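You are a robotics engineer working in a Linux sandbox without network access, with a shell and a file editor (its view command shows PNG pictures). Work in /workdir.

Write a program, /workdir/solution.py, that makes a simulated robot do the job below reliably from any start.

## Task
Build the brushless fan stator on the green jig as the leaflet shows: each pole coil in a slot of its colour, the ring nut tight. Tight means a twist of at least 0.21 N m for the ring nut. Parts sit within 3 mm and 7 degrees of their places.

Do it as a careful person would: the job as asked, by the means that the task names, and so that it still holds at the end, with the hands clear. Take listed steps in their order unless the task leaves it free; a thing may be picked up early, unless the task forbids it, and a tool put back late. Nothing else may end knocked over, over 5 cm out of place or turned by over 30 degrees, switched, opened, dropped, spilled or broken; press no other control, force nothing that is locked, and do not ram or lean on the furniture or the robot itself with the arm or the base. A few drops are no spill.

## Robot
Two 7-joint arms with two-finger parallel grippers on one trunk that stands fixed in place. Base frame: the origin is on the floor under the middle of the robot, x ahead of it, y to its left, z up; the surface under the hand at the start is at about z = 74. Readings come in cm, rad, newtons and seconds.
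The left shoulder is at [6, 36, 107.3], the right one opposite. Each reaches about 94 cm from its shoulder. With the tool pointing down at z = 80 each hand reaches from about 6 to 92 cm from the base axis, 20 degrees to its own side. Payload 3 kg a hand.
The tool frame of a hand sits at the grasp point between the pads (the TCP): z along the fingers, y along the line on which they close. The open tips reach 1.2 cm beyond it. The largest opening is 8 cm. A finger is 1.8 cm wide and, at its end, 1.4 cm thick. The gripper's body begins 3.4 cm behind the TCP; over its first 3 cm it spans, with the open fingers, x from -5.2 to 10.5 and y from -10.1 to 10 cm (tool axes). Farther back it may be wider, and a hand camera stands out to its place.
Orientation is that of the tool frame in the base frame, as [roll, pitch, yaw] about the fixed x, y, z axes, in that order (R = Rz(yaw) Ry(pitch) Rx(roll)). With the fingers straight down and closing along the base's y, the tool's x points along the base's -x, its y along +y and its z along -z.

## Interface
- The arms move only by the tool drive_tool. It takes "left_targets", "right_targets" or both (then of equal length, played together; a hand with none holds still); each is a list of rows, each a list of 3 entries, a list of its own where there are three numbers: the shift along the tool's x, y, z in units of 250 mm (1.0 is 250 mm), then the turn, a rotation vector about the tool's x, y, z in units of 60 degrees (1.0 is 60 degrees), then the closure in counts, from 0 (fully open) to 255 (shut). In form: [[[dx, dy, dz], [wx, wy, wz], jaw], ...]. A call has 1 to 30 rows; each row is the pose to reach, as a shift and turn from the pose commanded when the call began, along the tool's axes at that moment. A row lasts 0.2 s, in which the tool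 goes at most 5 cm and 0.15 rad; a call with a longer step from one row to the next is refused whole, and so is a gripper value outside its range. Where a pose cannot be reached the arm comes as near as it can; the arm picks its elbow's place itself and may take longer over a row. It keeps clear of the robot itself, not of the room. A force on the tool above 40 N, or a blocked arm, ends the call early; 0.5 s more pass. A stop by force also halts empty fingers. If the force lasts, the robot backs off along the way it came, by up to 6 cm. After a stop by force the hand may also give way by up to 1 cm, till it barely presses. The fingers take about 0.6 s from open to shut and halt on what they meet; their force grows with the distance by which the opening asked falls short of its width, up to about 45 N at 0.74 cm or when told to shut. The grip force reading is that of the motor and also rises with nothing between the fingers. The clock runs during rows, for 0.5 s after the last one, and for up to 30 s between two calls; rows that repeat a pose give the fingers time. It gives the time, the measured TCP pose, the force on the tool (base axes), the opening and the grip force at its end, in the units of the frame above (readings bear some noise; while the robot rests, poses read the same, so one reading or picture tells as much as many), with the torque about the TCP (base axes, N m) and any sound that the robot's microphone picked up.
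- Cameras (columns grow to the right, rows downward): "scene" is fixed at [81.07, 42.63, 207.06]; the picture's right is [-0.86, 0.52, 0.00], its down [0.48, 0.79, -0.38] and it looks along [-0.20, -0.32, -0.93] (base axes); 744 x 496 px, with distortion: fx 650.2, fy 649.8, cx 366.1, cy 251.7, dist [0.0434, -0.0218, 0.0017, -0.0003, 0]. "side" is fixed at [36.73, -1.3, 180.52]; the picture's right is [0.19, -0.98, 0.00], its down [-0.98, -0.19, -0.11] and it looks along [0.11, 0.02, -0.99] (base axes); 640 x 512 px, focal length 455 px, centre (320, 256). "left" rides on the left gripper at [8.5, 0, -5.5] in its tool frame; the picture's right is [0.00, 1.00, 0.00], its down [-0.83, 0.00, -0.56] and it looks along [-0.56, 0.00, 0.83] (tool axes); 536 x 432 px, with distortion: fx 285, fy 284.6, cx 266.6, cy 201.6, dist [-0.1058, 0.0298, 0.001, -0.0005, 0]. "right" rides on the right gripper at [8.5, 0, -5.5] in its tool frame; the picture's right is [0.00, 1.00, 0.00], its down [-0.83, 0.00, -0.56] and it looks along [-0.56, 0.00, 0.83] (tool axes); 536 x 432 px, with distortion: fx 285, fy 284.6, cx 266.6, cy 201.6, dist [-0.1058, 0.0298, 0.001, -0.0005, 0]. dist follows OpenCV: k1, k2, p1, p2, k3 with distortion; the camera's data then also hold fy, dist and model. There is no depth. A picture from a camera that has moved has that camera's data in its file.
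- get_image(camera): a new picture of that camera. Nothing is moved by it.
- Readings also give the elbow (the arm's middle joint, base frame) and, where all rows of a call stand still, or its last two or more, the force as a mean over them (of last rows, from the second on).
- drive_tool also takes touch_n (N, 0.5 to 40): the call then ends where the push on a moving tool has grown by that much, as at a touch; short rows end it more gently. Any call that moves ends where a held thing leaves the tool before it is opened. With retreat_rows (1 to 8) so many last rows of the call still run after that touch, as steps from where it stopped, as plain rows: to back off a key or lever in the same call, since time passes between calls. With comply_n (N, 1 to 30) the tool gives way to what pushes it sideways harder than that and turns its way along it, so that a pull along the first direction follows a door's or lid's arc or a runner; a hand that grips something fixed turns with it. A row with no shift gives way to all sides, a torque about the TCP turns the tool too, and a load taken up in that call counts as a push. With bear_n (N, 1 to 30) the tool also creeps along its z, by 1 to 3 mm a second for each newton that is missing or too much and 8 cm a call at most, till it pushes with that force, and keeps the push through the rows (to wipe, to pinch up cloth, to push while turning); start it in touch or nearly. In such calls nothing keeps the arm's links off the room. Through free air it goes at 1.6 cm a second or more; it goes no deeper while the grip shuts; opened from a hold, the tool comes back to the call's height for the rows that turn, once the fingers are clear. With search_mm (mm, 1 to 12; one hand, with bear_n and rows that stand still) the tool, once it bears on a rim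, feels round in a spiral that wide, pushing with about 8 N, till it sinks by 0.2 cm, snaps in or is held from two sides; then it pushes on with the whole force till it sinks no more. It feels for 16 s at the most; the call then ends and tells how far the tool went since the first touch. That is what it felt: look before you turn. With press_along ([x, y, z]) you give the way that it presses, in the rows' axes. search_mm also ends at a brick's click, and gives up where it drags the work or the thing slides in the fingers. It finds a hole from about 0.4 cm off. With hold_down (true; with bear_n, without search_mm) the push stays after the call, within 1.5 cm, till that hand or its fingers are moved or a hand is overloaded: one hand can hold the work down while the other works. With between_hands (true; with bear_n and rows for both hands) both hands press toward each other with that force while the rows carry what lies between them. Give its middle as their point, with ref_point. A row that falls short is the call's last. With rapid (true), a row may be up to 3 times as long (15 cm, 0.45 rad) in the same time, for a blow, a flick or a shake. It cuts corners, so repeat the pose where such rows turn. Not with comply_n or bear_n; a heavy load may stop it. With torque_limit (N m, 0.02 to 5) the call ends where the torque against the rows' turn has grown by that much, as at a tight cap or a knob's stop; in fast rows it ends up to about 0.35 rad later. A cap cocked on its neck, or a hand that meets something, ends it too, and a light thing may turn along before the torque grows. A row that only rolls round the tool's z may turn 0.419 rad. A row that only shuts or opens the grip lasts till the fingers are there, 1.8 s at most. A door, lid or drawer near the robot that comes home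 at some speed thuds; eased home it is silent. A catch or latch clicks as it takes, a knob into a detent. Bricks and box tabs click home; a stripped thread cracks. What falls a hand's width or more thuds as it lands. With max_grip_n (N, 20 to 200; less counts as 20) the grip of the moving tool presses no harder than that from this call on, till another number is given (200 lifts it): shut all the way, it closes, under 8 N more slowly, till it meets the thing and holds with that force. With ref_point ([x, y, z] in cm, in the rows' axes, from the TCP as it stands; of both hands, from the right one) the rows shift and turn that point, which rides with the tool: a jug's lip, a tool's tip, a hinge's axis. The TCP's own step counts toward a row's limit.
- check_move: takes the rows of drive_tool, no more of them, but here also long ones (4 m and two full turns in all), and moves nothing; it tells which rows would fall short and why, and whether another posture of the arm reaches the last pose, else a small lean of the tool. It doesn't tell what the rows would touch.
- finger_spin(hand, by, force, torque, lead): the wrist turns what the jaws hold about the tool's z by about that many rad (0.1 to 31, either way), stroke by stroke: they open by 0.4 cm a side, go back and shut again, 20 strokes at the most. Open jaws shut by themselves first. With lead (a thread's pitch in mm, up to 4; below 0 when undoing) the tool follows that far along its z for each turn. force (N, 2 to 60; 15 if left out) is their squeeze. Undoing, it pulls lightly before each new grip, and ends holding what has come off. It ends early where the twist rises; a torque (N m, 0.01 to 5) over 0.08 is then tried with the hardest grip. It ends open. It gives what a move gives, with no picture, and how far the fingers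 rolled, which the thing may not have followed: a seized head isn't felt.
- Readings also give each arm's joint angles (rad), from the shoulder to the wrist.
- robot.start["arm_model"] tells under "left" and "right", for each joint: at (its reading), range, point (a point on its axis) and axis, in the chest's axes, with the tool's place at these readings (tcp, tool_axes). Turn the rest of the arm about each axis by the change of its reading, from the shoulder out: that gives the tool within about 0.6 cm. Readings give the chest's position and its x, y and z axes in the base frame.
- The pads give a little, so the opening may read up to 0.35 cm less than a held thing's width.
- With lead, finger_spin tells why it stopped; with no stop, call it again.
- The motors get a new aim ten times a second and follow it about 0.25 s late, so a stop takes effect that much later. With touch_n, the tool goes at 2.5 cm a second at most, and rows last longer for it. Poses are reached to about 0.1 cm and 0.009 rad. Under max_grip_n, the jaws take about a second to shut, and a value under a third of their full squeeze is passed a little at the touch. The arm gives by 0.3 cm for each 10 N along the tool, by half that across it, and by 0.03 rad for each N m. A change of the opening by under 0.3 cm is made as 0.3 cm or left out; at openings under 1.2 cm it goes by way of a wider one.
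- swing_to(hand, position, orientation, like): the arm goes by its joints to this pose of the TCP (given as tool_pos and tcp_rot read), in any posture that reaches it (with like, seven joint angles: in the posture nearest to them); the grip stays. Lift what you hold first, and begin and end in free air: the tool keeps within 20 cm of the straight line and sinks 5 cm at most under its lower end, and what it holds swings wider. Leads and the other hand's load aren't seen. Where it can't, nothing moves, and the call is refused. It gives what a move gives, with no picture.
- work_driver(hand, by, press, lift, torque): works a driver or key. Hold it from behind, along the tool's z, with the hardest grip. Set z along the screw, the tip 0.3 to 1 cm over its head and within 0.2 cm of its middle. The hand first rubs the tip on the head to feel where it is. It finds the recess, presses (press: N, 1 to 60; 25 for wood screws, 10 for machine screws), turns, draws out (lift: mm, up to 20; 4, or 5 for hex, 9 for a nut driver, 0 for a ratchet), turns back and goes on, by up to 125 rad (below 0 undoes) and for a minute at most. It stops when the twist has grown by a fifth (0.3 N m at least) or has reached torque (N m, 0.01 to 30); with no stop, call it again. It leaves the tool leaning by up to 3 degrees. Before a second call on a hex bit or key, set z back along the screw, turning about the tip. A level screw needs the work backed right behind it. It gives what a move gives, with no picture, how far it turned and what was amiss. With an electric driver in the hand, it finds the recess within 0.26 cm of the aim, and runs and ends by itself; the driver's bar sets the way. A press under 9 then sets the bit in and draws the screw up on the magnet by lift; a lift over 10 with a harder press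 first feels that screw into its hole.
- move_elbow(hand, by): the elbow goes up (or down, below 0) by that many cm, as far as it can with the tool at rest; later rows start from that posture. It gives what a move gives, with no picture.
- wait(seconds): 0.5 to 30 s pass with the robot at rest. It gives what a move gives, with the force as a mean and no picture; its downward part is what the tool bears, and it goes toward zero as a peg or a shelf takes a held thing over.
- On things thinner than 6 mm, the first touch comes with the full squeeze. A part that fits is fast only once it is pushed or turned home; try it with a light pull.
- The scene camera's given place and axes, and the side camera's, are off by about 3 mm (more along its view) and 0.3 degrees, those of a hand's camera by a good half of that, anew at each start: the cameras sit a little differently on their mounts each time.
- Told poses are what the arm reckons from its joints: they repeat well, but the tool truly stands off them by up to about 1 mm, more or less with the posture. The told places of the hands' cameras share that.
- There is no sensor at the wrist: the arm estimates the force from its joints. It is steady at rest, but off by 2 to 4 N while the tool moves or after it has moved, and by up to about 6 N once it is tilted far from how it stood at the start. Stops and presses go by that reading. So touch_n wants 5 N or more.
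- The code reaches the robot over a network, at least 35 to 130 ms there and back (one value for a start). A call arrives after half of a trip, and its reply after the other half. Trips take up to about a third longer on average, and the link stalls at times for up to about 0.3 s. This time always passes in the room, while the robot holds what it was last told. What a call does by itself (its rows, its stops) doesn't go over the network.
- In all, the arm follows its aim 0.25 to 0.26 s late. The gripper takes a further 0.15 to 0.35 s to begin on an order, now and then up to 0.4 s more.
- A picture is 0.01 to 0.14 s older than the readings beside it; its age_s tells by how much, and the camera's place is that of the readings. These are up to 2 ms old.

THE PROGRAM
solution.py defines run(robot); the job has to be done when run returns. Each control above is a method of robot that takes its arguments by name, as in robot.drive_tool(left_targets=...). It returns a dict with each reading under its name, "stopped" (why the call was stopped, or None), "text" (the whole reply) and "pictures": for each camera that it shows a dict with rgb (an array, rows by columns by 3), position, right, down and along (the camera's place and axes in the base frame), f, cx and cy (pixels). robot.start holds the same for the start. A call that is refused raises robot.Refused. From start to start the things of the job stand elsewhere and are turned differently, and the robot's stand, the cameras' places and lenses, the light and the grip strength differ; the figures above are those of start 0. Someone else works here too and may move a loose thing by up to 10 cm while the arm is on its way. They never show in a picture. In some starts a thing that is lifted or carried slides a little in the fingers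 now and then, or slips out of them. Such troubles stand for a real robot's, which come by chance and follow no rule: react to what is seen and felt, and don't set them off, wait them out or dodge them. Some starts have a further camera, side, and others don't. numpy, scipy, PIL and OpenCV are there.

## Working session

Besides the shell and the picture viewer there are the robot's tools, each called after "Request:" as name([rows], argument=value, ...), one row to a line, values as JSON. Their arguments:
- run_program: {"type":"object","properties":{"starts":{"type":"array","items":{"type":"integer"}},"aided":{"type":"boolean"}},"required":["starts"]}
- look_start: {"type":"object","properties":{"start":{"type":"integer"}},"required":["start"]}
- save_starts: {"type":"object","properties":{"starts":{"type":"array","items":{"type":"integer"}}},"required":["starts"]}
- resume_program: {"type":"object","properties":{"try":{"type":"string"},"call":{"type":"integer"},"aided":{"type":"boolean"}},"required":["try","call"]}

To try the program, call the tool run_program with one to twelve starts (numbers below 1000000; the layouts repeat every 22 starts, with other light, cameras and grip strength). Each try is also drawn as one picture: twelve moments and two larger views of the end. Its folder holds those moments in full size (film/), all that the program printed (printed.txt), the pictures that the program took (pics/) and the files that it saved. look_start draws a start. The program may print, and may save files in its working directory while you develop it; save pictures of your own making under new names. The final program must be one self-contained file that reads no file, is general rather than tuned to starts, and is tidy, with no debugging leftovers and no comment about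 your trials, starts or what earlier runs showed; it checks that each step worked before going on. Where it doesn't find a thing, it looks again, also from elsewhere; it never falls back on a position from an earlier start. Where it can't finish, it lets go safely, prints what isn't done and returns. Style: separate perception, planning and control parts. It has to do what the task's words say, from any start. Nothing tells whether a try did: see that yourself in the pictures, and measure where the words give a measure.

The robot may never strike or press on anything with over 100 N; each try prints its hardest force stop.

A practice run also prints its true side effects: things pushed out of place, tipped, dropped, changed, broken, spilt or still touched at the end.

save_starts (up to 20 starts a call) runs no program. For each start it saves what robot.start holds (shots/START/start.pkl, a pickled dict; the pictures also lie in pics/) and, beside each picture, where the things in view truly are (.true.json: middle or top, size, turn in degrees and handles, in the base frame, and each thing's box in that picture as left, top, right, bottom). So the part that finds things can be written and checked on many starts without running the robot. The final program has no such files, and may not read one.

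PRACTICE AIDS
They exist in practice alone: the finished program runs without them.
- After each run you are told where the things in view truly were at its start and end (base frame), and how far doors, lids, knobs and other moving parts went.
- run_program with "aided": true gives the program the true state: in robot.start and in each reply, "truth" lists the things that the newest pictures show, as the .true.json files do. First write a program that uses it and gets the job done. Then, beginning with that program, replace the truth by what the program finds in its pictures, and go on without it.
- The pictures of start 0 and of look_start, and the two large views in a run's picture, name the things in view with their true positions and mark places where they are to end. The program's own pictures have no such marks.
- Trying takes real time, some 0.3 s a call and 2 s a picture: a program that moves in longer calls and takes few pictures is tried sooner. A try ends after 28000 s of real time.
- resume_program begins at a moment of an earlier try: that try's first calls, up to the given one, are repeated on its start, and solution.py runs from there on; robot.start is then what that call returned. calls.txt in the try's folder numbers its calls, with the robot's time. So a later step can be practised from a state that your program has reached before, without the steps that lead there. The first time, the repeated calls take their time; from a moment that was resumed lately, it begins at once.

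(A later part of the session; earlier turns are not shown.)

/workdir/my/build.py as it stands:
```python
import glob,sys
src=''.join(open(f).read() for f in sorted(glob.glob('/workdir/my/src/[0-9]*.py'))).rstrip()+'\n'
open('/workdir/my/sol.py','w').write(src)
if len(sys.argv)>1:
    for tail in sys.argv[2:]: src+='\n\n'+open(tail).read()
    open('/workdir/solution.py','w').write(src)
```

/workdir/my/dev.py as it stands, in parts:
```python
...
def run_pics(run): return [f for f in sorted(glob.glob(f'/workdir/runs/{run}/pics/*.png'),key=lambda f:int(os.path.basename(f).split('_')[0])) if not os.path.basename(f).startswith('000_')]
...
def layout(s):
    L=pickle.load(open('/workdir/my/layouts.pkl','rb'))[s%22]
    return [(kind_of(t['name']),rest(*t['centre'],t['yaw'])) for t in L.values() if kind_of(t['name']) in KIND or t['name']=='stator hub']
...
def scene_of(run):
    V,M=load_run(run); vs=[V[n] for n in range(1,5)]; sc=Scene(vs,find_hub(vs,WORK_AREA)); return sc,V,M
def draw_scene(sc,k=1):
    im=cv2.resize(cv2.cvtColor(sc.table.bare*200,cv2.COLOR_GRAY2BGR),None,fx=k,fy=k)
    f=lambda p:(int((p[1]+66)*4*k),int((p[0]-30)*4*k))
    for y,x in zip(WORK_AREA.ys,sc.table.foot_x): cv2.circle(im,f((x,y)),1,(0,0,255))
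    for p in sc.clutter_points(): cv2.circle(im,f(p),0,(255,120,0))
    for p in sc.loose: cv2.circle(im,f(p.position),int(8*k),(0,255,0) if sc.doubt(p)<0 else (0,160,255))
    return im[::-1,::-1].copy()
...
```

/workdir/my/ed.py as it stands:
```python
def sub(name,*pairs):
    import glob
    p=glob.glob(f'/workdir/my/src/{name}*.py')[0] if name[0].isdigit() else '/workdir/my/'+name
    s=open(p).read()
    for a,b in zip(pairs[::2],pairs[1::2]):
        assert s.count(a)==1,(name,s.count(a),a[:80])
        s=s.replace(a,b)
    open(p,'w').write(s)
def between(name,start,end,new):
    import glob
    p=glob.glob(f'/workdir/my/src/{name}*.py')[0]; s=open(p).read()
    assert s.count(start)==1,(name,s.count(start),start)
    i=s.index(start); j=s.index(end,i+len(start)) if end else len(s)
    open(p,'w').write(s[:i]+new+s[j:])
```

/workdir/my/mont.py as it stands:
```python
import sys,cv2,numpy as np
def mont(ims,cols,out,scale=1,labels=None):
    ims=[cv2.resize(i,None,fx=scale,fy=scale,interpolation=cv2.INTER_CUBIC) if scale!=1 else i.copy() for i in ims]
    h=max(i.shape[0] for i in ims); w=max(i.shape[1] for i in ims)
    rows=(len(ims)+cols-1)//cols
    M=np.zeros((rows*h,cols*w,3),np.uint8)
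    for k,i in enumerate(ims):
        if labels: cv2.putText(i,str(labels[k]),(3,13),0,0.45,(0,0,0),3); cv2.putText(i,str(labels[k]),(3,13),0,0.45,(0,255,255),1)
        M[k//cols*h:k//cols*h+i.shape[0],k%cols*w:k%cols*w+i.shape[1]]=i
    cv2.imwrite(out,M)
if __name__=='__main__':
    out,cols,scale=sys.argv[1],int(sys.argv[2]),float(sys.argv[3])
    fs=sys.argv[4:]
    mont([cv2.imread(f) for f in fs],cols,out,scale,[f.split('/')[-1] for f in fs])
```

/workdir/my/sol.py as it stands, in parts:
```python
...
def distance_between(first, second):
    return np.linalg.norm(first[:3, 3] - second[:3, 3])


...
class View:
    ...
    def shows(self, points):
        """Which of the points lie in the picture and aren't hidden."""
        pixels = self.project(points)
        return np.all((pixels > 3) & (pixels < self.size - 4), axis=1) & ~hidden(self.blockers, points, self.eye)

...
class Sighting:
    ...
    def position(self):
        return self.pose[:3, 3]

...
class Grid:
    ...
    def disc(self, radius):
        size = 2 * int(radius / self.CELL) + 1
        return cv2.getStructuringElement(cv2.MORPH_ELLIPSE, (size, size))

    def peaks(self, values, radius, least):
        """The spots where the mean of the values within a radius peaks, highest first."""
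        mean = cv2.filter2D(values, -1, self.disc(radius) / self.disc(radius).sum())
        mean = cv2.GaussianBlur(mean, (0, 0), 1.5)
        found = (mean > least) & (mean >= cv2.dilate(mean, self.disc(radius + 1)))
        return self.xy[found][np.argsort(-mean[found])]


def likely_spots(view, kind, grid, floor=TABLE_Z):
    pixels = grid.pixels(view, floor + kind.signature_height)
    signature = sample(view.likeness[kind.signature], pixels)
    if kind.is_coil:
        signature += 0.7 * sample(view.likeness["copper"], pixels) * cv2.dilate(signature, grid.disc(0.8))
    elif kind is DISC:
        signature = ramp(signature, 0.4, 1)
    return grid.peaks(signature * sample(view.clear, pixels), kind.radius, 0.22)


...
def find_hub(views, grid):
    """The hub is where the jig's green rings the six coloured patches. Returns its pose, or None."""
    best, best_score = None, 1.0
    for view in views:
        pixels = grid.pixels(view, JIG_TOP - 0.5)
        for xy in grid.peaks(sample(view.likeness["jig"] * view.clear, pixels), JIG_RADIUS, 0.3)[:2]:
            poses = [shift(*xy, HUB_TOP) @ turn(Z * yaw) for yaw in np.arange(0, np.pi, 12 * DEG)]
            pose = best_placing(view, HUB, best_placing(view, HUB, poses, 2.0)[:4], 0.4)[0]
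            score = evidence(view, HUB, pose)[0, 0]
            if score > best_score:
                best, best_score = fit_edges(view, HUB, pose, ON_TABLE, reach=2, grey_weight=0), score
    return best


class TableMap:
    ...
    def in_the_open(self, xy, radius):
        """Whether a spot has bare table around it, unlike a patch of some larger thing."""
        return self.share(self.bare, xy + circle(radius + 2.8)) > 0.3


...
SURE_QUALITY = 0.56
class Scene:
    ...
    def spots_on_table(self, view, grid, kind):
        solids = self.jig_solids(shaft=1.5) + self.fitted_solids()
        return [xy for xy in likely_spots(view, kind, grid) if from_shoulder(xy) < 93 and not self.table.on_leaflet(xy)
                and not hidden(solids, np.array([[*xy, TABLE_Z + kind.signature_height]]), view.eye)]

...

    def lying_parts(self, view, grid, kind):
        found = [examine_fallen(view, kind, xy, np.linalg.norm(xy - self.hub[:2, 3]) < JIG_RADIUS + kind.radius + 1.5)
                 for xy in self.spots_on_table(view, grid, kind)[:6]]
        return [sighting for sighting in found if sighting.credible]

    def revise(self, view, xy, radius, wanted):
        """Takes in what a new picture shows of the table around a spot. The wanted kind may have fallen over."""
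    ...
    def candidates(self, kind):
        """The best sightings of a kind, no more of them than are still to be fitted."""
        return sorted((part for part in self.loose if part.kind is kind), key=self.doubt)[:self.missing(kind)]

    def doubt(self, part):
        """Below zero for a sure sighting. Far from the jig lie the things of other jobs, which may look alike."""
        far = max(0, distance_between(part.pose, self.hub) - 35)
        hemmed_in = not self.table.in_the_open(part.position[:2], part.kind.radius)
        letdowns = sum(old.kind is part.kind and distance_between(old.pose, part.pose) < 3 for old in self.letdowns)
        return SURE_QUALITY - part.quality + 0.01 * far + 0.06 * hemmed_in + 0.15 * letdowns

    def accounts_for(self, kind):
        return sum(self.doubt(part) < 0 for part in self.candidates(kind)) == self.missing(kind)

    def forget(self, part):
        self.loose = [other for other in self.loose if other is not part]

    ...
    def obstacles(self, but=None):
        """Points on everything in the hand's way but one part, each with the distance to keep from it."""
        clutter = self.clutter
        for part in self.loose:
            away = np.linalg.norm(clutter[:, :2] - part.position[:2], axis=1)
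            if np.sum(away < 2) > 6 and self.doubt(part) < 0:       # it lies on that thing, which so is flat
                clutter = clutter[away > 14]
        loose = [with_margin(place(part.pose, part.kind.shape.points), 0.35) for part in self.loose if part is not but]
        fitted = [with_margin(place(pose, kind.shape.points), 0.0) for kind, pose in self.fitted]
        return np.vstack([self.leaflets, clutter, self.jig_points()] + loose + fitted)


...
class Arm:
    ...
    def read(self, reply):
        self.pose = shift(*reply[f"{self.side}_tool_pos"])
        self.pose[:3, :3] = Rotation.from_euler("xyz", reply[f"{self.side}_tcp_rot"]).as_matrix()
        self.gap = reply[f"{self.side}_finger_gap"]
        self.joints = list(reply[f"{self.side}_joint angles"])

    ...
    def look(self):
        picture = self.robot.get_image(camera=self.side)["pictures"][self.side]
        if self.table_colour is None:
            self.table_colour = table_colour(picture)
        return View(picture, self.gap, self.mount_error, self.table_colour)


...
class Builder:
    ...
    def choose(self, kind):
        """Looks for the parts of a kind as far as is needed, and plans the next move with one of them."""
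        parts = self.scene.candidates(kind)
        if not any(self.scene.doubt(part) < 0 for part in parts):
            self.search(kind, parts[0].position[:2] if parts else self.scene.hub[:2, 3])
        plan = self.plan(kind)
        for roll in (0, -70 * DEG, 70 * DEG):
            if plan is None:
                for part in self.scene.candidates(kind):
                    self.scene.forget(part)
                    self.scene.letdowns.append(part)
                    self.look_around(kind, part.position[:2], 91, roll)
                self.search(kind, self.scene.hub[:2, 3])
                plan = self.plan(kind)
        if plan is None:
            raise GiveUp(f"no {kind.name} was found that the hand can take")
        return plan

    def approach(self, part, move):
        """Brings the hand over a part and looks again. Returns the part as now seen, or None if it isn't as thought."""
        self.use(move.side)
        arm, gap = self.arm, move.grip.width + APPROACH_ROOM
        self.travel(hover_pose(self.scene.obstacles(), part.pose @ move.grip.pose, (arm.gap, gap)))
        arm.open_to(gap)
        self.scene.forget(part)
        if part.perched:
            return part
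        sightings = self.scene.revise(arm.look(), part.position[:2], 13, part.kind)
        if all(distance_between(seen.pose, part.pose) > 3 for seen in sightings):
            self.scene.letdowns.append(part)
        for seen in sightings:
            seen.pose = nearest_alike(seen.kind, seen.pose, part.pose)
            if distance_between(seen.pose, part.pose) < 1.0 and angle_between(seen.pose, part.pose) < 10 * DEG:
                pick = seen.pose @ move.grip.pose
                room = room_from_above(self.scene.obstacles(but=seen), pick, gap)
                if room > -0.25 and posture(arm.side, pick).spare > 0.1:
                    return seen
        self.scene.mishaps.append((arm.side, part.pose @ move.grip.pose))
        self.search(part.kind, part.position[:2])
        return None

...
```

```bash
cd /workdir/my; python3 rep2.py 023
```

```text
== 023_start16 346 c175 END

 c32 DROP clamp disc z84.16 r 28.3. [51.4,-42.1,74.7 -F w2.5 0>0]. ok
 c65 DROP nylon spacer z87.60 r 8.0. [64.3,-29.5,74.6 -F w2.4 0>0]. ok
 c106 DROP driver board z90.48 r 10.1. [69.6,-27.0,74.7 3F w2.2 0>0]. ok
 c139 DROP ring nut z91.33 r 0.1... [43.6,-28.1,74.7 -F w2.9 0>0]. ok
== 023_start20 355 c193 END

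 c34 DROP clamp disc z83.00 r 15.4. [80.4,10.3,74.7 1F w2.5 0>0]. ok
 c68 DROP nylon spacer z88.29 r 8.5. [66.2,-9.1,75.0 - w2.6 26>14]. [66.2,-9.2,74.6 -F w2.4 0>0]. ok
 c112 DROP driver board z84.94 r 20.8. [79.2,-21.3,74.7 1F w2.2 0>0]. ok
 c145 DROP ring nut z89.65 r 8.0. [78.5,-5.9,75.4 5 w3.0 89>58].. [76.0,-19.0,74.7 -F w2.9 0>0]. !c171 the fingers didn't get hold of . [73.3,-27.8,74.7 -F w2.9 0>0]. ok
== 023_start21 1442 c585 END

 c30 SLIP[[70.52, -26.64, 81.08], 2.0, 0.0]
 c32 DROP clamp disc z84.61 r 20.4. [70.4,-26.5,74.7 -F w2.5 0>0]. ok
 c65 DROP nylon spacer z89.74 r 1.5... J24-... [84.4,-36.3,74.6 -F w2.4 0>0].. [84.4,-36.4,74.6 1F w2.4 0>0]... [81.3,-44.4,75.2 1 w2.6 90>54]. [84.1,-39.8,75.2 - w2.6 90>46]... [81.4,-44.9,75.2 - w2.6 90>26].. [85.1,-39.4,75.2 - w2.6 90>50]... J44-........ [62.5,-30.3,74.6 -F w2.4 0>0]... J58-.......... J71:0.51........ [62.6,-30.3,74.6 -F w2.4 0>0]... J85-.......... J98-........ [62.6,-30.2,74.6 -F w2.4 0>0]... J112:0.47.......... J125-........ [84.4,-36.4,74.6 -F w2.4 0>0]... J139-.......... J152:0.50........ [76.5,-8.8,78.7 1 w2.5 102>22] !c390 no free way for the hand (65.97... J167-.......... J180-........ [62.5,-30.3,74.6 -F w2.4 0>0]... J194-.......... J207-........ [84.4,-36.4,74.6 -F w2.4 0>0]. ok
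 c542 DROP driver board z90.43 r 2.9...... J229-........
   1427 c584 PRINT Stopped: no driver board was found that the hand can take. Not done: fit the yellow coil, fit the yellow coil, fit the blue coil, fit 
```

```bash
cd /workdir/runs; grep -A22 "DROP nylon" 023_start21/log.txt | cut -c1-250; grep -A16 "DROP driver" 023_start21/log.txt | cut -c1-200; cd ../my; cat > t27.py <<'E'
from t18 import *
run='023_start21'; fs=run_pics(run)
ims=[cv2.resize(cv2.imread(fs[n-1]),(400,322)) for n in map(int,sys.argv[1:])]
sc=scene_of(run)[0]; ims.append(cv2.resize(draw_scene(sc),(400,322)))
ims+=[ims[0]*0]*(-len(ims)%3)
cv2.imwrite('a.png',np.vstack([np.hstack(ims[i:i+3]) for i in range(0,len(ims),3)]))
E
python3 t27.py 28 29 222 225 230
```

```text
133 c65 DROP nylon spacer (75.56 -8.18 89.74|4 -16 29) r 1.5
137 c68 PRINT Setback with the nylon spacer: dropped on purpose
143 c72  revise pic18  [] cpu 1
143 c73  DONE pic19 nylon spacer q0.19 [-0.03 -0.08 -0.07] 1deg TRUE [84.5, -36.4, 74.6] y-79.0 t0
151 c76  feel False [0.01 0.05 0.05] z82.65
155 c79  FELT nylon spacer False
158 c81  revise pic20  [] cpu 1
163 c83  revise pic21  [] cpu 2
180 c90  JIG pic24 [] TRUE [84.5, -36.4, 74.6] y-79.0 t0 cpu 3
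189 c92  revise pic25  [] cpu 1
193 c94  revise pic26  [] cpu 2
197 c96  revise pic27  ['(84.42 -36.39 74.60|-0 -0 -0) q0.70 TRUE [84.5, -36.4, 74.6] y-79.0 t0'] cpu 1
197 c96 CHOOSE nylon spacer (84.42 -36.39 74.60|-0 -0 -0) right final pick (84.42 -36.39 75.60|-180 -0 -105) w2.4 f0.0 goal (75.75 -6.95 81.60|0 0 0) t0>0 cpu 0
203 c99  revise pic28  ['(81.53 -42.98 75.27|0 89 165) q0.57 TRUE [84.5, -36.4, 74.6] y-79.0 t0'] cpu 1
208 c101  revise pic29  ['(84.49 -36.41 74.60|0 -0 1) q0.81 TRUE [84.5, -36.4, 74.6] y-79.0 t0'] cpu 1
208 c101 CHOOSE nylon spacer (84.49 -36.41 74.60|0 -0 1) right final pick (84.49 -36.41 75.60|-180 -0 -74) w2.4 f0.0 goal (75.75 -6.95 81.60|0 0 -30) t0>0 cpu 0
214 c104  revise pic30  [] cpu 1
219 c106  revise pic31  ['(84.50 -36.40 74.60|0 -0 1) q0.80 TRUE [84.5, -36.4, 74.6] y-79.0 t0'] cpu 1
224 c108  revise pic32  ['(81.39 -44.44 75.28|180 90 180) q0.83 TRUE [84.5, -36.4, 74.6] y-79.0 t0', '(91.85 -44.14 75.28|179 89 0) q0.49 TRUE [84.5, -36.4, 74.6] y-79.0 t0'] cpu 1
224 c108 CHOOSE nylon spacer (81.39 -44.44 75.28|180 90 180) right stage pick (81.45 -44.44 75.97|-180 -5 -180) w2.6 f0.0 goal (74.00 -38.00 75.39|0 54 90) t90>54 cpu 1
232 c111  revise pic33  ['(84.13 -39.82 75.28|-180 90 -60) q0.66 TRUE [84.5, -36.4, 74.6] y-79.0 t0'] cpu 1
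232 c111 CHOOSE nylon spacer (84.13 -39.82 75.28|41 90 -19) right stage pick (84.13 -39.82 75.98|180 0 -60) w2.6 f0.0 goal (72.00 -36.00 75.34|0 46 -90) t90>46 cpu 1
239 c114  revise pic34  [] cpu 1
1339 c542 DROP driver board (76.52 -9.31 90.43|4 -27 81) r 2.9
1344 c545 PRINT Setback with the driver board: dropped on purpose
1350 c549  revise pic220  ['(84.44 -19.49 74.69|-180 0 14) q0.94 TRUE [84.5, -19.5, 74.7] y30.0 t180'] cpu 1
1350 c550  DONE pic221 driver board q-0.35 [-0.1  -0.13 -0.03] 18deg TRUE [84.5, -19.5, 74.7] y30.0 t180
1354 c552  revise pic222  ['(84.45 -19.49 74.69|180 0 1) q0.92 TRUE [84.5, -19.5, 74.7] y30.0 t180'] cpu 0
1360 c554  revise pic223  ['(84.43 -19.52 74.69|-180 0 31) q0.93 TRUE [84.5, -19.5, 74.7] y30.0 t180'] cpu 0
1367 c556  revise pic224  ['(84.45 -19.44 74.69|180 0 14) q0.80 TRUE [84.5, -19.5, 74.7] y30.0 t180'] cpu 0
1371 c558  revise pic225  ['(84.42 -19.50 74.69|-180 0 46) q0.94 TRUE [84.5, -19.5, 74.7] y30.0 t180'] cpu 1
1376 c560  revise pic226  [] cpu 2
1393 c567  JIG pic229 [] TRUE [84.5, -19.5, 74.7] y30.0 t180 cpu 1
1399 c569  revise pic230  [] cpu 1
1403 c571  revise pic231  ['(84.43 -19.55 74.70|180 0 0) q0.96 TRUE [84.5, -19.5, 74.7] y30.0 t180'] cpu 2
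1407 c573  revise pic232  ['(84.45 -19.52 74.69|180 0 47) q0.94 TRUE [84.5, -19.5, 74.7] y30.0 t180'] cpu 1
1410 c575  revise pic233  ['(84.45 -19.50 74.69|180 0 13) q0.94 TRUE [84.5, -19.5, 74.7] y30.0 t180'] cpu 1
1427 c584  revise pic237  ['(84.31 -19.62 74.71|180 0 15) q0.96 TRUE [84.5, -19.5, 74.7] y30.0 t180'] cpu 3
1427 c584  revise pic237  ['(84.41 -19.54 74.70|180 0 0) q0.95 TRUE [84.5, -19.5, 74.7] y30.0 t180'] cpu 2
1427 c584  revise pic237  [] cpu 2
```

View /workdir/my/a.png

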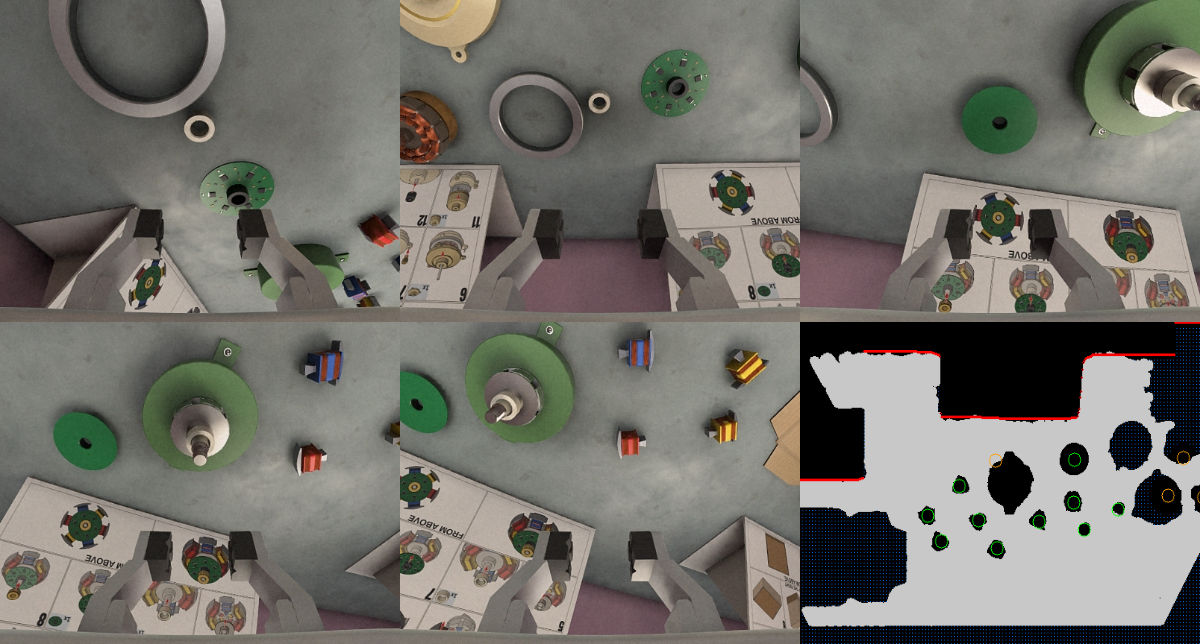

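```bash
cd /workdir/my; cat > t28.py <<'E'
from dev import *
from multiprocessing import Pool
def one(d):
    run=os.path.basename(d); sc,V,M=scene_of(run); L=layout(int(run.split('start')[1])); s=run; worst=-9; ph=9
    hub=[p for k,p in L if k=='stator hub'][0]; s+=' hub %.1f'%np.linalg.norm(hub[:2,3]-sc.hub[:2,3]); real=set()
    for k,p in L:
        if k=='stator hub': continue
        c=[q for q in sc.loose if q.kind.name==k and distance_between(q.pose,p)<1.5]
        if not c: s+=f' MISS {k}'; continue
        real.add(c[0]); dd=sc.doubt(c[0]); worst=max(worst,dd)
        if dd>0: s+=' unsure %s %.2f'%(k,dd)
    for q in sc.loose:
        if q not in real:
            ph=min(ph,sc.doubt(q))
            if sc.doubt(q)<0: s+=' PHANTOM %s %s %.2f'%(q.kind.name,q.position[:2].round(),sc.doubt(q))
    return s+' | worst %.2f phantom %.2f n%d'%(worst,ph,len(sc.loose)-len(real))
if __name__=='__main__':
    ds={d.split('start')[1]:d for d in sorted(glob.glob('/workdir/runs/0*')) if os.path.exists(d+'/pics.jsonl') and len(open(d+'/pics.jsonl').readlines())>8 and (len(sys.argv)<2 or os.path.basename(d)>=sys.argv[1])}
    for s in Pool(2).map(one,ds.values()): print(s)
E
cat > p7.py <<'E'
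from ed import *
between('35','    def peaks(','def likely_spots','''    def peaks(self, values, radius, least):
        """The spots where the values within a radius stand out most from those around, highest first."""
        within, around = (cv2.filter2D(values, -1, disc / disc.sum()) for disc in map(self.disc, (radius, 1.7 * radius)))
        excess = cv2.GaussianBlur(within - 0.7 * around, (0, 0), 1.5)
        found = (excess > 0.75 * least) & (excess >= cv2.dilate(excess, self.disc(radius + 0.7)))
        return self.xy[found][np.argsort(-excess[found])]


''')
sub('35','excess > 0.75 * least','excess > least','kind.radius, 0.22)','kind.radius, 0.165)','JIG_RADIUS, 0.3)','JIG_RADIUS, 0.22)')
sub('40','''    def lying_parts(self, view, grid, kind):
''','''    def lying_parts(self, view, grid, kind):
        """The parts of a kind in whatever pose. Where one is thought to lie, the picture is looked into in any case."""
        spots = self.spots_on_table(view, grid, kind)[:6]
        spots += [part.position[:2] for part in self.candidates(kind) if view.shows(part.position[None])[0]
                  and not part.perched and all(np.linalg.norm(part.position[:2] - xy) > 0.8 for xy in spots)]
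''','''                 for xy in self.spots_on_table(view, grid, kind)[:6]]
''','''                 for xy in spots]
''','''        hemmed_in = not self.table.in_the_open(part.position[:2], part.kind.radius)
''','','0.06 * hemmed_in','0.3 * (self.clutter_under(part) > 1)',
'''    def accounts_for(''','''    def clutter_under(self, part):
        return np.sum(np.linalg.norm(self.clutter[:, :2] - part.position[:2], axis=1) < 1.5)

    def accounts_for(''',
'''        for part in self.loose:
            away = np.linalg.norm(clutter[:, :2] - part.position[:2], axis=1)
            if np.sum(away < 2) > 6 and self.doubt(part) < 0:       # it lies on that thing, which so is flat
                clutter = clutter[away > 14]
''','''        if but and but.quality > SURE_QUALITY and self.clutter_under(but) > 4:      # it lies on a thing that so is flat
            clutter = clutter[np.linalg.norm(clutter[:, :2] - but.position[:2], axis=1) > 14]
''')
sub('80','''        self.scene.forget(part)
        if part.perched:
            return part
''','''        if part.perched:
            return part
''','''        sightings = self.scene.revise(arm.look(), part.position[:2], 13, part.kind)
''','''        sightings = self.scene.revise(arm.look(), part.position[:2], 13, part.kind)
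        self.scene.forget(part)
''')
E
python3 p7.py; python3 build.py; time python3 t28.py
```

```text
multiprocessing.pool.RemoteTraceback: 
"""
Traceback (most recent call last):
  File "/workdir/my/t28.py", line 5, in one
    hub=[p for k,p in L if k=='stator hub'][0]; s+=' hub %.1f'%np.linalg.norm(hub[:2,3]-sc.hub[:2,3]); real=set()
        ~~~~~~~~~~~~~~~~~~~~~~~~~~~~~~~~~~~^^^
IndexError: list index out of range
"""

The above exception was the direct cause of the following exception:

Traceback (most recent call last):
  File "/workdir/my/t28.py", line 19, in <module>
    for s in Pool(2).map(one,ds.values()): print(s)
             ~~~~~~~~~~~^^^^^^^^^^^^^^^^^
IndexError: list index out of range

real	1m58.492s
user	3m40.696s
sys	0m2.017s
```

```bash
cd /workdir/my && ls && wc -l src/* && cat t28.py && cat build.py && cat log.py
```

```text
a.png
b.png
build.py
cal4.npy
collect.py
dev.py
drop.py
e.py
e21.py
e22.py
ed.py
explib.py
geom.py
layouts.pkl
log.py
mont.py
p1.py
p2.py
p3.py
p4.py
p5.py
p6.py
p7.py
reach_test.py
rep.py
rep2.py
rings.py
scenes0.png
scenes12.png
scenes18.png
scenes6.png
sol.py
src
src_v1
src_v2
t1.py
t10.py
t11.py
t12.py
t13.py
t14.py
t15.py
t16.py
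t17.py
t18.py
t19.py
t2.py
t20.py
t21.py
t22.py
t23.py
t24.py
t25.py
t26.py
t27.py
t28.py
t3.py
t4.py
t5.py
t6.py
t7.py
t8.py
t9.py
tail_a.py
   91 src/10_base.py
  256 src/20_shapes.py
  151 src/30_views.py
  256 src/35_find.py
  132 src/40_scene.py
   93 src/50_reach.py
  327 src/60_plan.py
  121 src/70_arm.py
  420 src/80_job.py
 1847 total
from dev import *
from multiprocessing import Pool
def one(d):
    run=os.path.basename(d); sc,V,M=scene_of(run); L=layout(int(run.split('start')[1])); s=run; worst=-9; ph=9
    hub=[p for k,p in L if k=='stator hub'][0]; s+=' hub %.1f'%np.linalg.norm(hub[:2,3]-sc.hub[:2,3]); real=set()
    for k,p in L:
        if k=='stator hub': continue
        c=[q for q in sc.loose if q.kind.name==k and distance_between(q.pose,p)<1.5]
        if not c: s+=f' MISS {k}'; continue
        real.add(c[0]); dd=sc.doubt(c[0]); worst=max(worst,dd)
        if dd>0: s+=' unsure %s %.2f'%(k,dd)
    for q in sc.loose:
        if q not in real:
            ph=min(ph,sc.doubt(q))
            if sc.doubt(q)<0: s+=' PHANTOM %s %s %.2f'%(q.kind.name,q.position[:2].round(),sc.doubt(q))
    return s+' | worst %.2f phantom %.2f n%d'%(worst,ph,len(sc.loose)-len(real))
if __name__=='__main__':
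    ds={d.split('start')[1]:d for d in sorted(glob.glob('/workdir/runs/0*')) if os.path.exists(d+'/pics.jsonl') and len(open(d+'/pics.jsonl').readlines())>8 and (len(sys.argv)<2 or os.path.basename(d)>=sys.argv[1])}
    for s in Pool(2).map(one,ds.values()): print(s)
import glob,sys
src=''.join(open(f).read() for f in sorted(glob.glob('/workdir/my/src/[0-9]*.py'))).rstrip()+'\n'
open('/workdir/my/sol.py','w').write(src)
if len(sys.argv)>1:
    for tail in sys.argv[2:]: src+='\n\n'+open(tail).read()
    open('/workdir/solution.py','w').write(src)
_run = run
SKIP_NUT = True
def run(robot):
    import json, time, sys, traceback
    out = open("log.txt", "w"); pics = open("pics.jsonl", "w"); state = dict(t=0, n=0, truth=[], call=0)
    def say(*a):
        out.write(f"{state['t']:.0f} c{state['call']} " + " ".join(str(x) for x in a) + "\n"); out.flush()
    def P(p):
        if p is None: return "None"
        e = Rotation.from_matrix(p[:3, :3]).as_euler("xyz", degrees=True)
        return "(%.2f %.2f %.2f|%.0f %.0f %.0f)" % (*p[:3, 3], *e)
    def H(p):
        return "(%.2f %.2f %.2f|tip %.1f)" % (*p[:3, 3], np.degrees(np.arctan2(p[0, 2], -p[2, 2])))
    def true_near(pos, name=None):
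        c = [t for t in state["truth"] if "centre" in t and (name is None or t["name"].replace(" pole", "") == name)]
        if not c: return ""
        t = min(c, key=lambda t: np.linalg.norm(np.array(t["centre"]) - pos))
        return f"TRUE {t['centre']} y{t.get('yaw')} t{t.get('tilt')}"
    class Spy:
        def __getattr__(self, name):
            f = getattr(robot, name)
            if name in ("start", "Refused"): return f
            def call(**k):
                r = f(**k); state["call"] += 1; state["t"] = r.get("t", state["t"]); state["text"] = r.get("text", "")
                if name == "get_image":
                    state["n"] += 1; state["truth"] = r.get("truth", [])
                    a = B[0].arms[k["camera"]]
                    pics.write(json.dumps(dict(n=state["n"], call=state["call"], side=a.side, gap=a.gap, mount=a.mount_error.tolist(), by=[sys._getframe(i).f_code.co_name for i in (2, 3, 4)],
                        load=B[0].load and [B[0].load.kind.name, B[0].load.pose.tolist()], truth=[t for t in state["truth"] if "centre" in t])) + "\n"); pics.flush()
                elif r.get("stopped") and "force on the tool changed" not in r["stopped"]: say("STOP", r["stopped"][:70], P(B[0].arm.pose), [r.get(B[0].arm.side + k) for k in ("_tool_pos", "_finger_gap", "_finger_force")])
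                return r
            return call
    B = []
    def wrap(owner, name, after):
        get = (lambda: owner[name]) if isinstance(owner, dict) else (lambda: getattr(owner, name))
        f = get()
        def g(*a, **k):
            t = time.process_time(); r = f(*a, **k); after(r, time.process_time() - t, *a, **k); return r
        owner.__setitem__(name, g) if isinstance(owner, dict) else setattr(owner, name, g)
    G = globals()
    wrap(Builder, "__init__", lambda r, t, s, *a: B.append(s))
    wrap(Builder, "get_bearings", lambda r, t, s: say("bearings", {k: P(v) for k, v in s.hubs.items()}, [a.mount_error.round(2).tolist() for a in s.arms.values()], "|".join(f"{p.kind.name} {p.quality:.2f} {p.position[:2].round(0)}" for p in s.scene.loose), f"cpu {t:.0f}"))
    wrap(Builder, "choose", lambda r, t, s, k: say("CHOOSE", k.name, P(r[0].pose), r[1].side, "final" if r[1].final else "stage", "pick", P(r[0].pose @ r[1].grip.pose), "w%.1f" % r[1].grip.width, "f%.1f" % r[1].grip.flaw, "goal", P(r[1].goal), "t%.0f>%.0f" % (np.degrees(tilt_of(r[0].pose)), np.degrees(tilt_of(r[1].goal))), f"cpu {t:.0f}"))
    wrap(Scene, "revise", lambda r, t, s, v, xy, rad, k, *j: say(f" revise pic{state['n']}", "jig" * any(j), [f"{P(p.pose)} q{p.quality:.2f} {true_near(p.position, k.name)}" for p in r], f"cpu {t:.0f}"))
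    wrap(Scene, "revise_jig", lambda r, t, s, v, k: say(f" JIG pic{state['n']}", [f"{P(p.pose)} q{p.quality:.2f} s{p.shown:.2f} {true_near(p.position, k.name)}" for p in s.loose if p.perched], true_near(s.hub[:3, 3] + 2 * Z, k.name), f"cpu {t:.0f}"))
    wrap(Builder, "grasp", lambda r, t, s, *a: say(" grasp gap", s.arm.gap, H(s.load.pose)))
    wrap(G, "measure_hold", lambda r, t, v, k, e: say(f" hold pic{state['n']}", H(r), "gap", B[0].arm.gap, "q%.2f" % judge(v, k, v.tool @ r).quality, P(v.tool @ r), true_near((v.tool @ r)[:3, 3], k.name), f"cpu {t:.0f}"))
    wrap(G, "measure_hub", lambda r, t, v, h: B[0].load and say(" hub", None if r is None else (r[:3, 3] - h[:3, 3]).round(2)))
    wrap(Arm, "feel", lambda r, t, s, target, **k: say(" feel", r, (s.pose[:3, 3] - target[:3, 3]).round(2), "z%.2f" % s.pose[2, 3]))
    wrap(Arm, "spin", lambda r, t, s, *a, **k: say(" spin", P(s.pose), r, " ".join(l for l in state["text"].split("\n") if not l.startswith(("left_", "right_", "chest")))))
    wrap(Arm, "feel_round", lambda r, t, s: say(" ROUND", P(s.pose)))
    wrap(Arm, "untwist", lambda r, t, s: say(" PRINT untwist", s.joints))
    wrap(Builder, "feels_seated", lambda r, t, s, k, m: say(" FELT", k.name, r))
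    wrap(G, "measure_nut", lambda r, t, *a: say(" NUT", r, true_near(np.zeros(3), "ring nut"), true_near(np.zeros(3), "driver board")))
    wrap(G, "measure_seated", lambda r, t, v, k, seat: sys._getframe(2).f_code.co_name == "looks_seated" and say(f" DONE pic{state['n']}", k.name, "q%.2f" % r.quality, (r.position - seat[:3, 3]).round(2), "%.0fdeg" % np.degrees(angle_between(nearest_alike(k, r.pose, seat), seat)), true_near(seat[:3, 3], k.name)))
    if "hook" in G: hook(B, say, P)
    if SKIP_NUT: Builder.tighten = lambda *a: None
    import builtins
    G["print"] = lambda *a: (say("PRINT", *a, *([P(B[0].arm.pose), B[0].arm.joints] if "short" in a[0] or "way" in a[0] else [])), builtins.print(*a))
    try: _run(Spy())
    except Exception: say(traceback.format_exc()); raise
    say("END")
```

```bash
cd /workdir/my && python3 - <<'E'
s=open('t28.py').read()
s=s.replace("hub=[p for k,p in L if k=='stator hub'][0]; s+=' hub %.1f'%np.linalg.norm(hub[:2,3]-sc.hub[:2,3]); real=set()","hub=[p for k,p in L if k=='stator hub']; s+=' hub %.1f'%(np.linalg.norm(hub[0][:2,3]-sc.hub[:2,3]) if hub else -1); real=set()")
open('t28.py','w').write(s)
E
python3 build.py; time python3 t28.py
```

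```text
009_start0 hub 0.3 | worst -0.13 phantom 0.14 n5
010_start1 hub 0.5 | worst -0.01 phantom 0.24 n2
010_start2 hub 0.3 | worst -0.12 phantom 0.19 n2
010_start3 hub 0.5 | worst -0.12 phantom 0.17 n2
011_start11 hub -1.0 | worst -0.11 phantom 0.29 n1
013_start17 hub 0.2 | worst -0.13 phantom 0.21 n1
011_start4 hub 0.5 | worst -0.04 phantom 0.13 n1
018_start5 hub 0.1 | worst -0.04 phantom 0.21 n4
011_start6 hub 0.4 | worst -0.09 phantom 9.00 n0
011_start7 hub 0.6 | worst -0.07 phantom 9.00 n0
017_start8 hub 0.7 | worst -0.08 phantom 0.29 n3
013_start9 hub 0.4 | worst -0.09 phantom 0.31 n1
017_start10 hub 0.2 | worst -0.10 phantom 0.24 n3
017_start12 hub 0.3 | worst -0.06 phantom 9.00 n0
017_start13 hub 0.2 | worst -0.02 phantom 0.26 n2
017_start14 hub 0.8 unsure blue coil 0.00 | worst 0.00 phantom 0.25 n3
018_start15 hub 0.1 | worst -0.09 phantom 0.25 n2
023_start16 hub 0.2 | worst -0.16 phantom 9.00 n0
021_start18 hub 0.7 | worst -0.13 phantom 0.25 n1
019_start19 hub 0.5 | worst -0.04 phantom 0.18 n3
023_start20 hub 0.4 | worst -0.11 phantom 0.15 n6
023_start21 hub 0.1 | worst -0.16 phantom 0.23 n4
real	1m56.615s
user	3m33.314s
sys	0m2.134s
```

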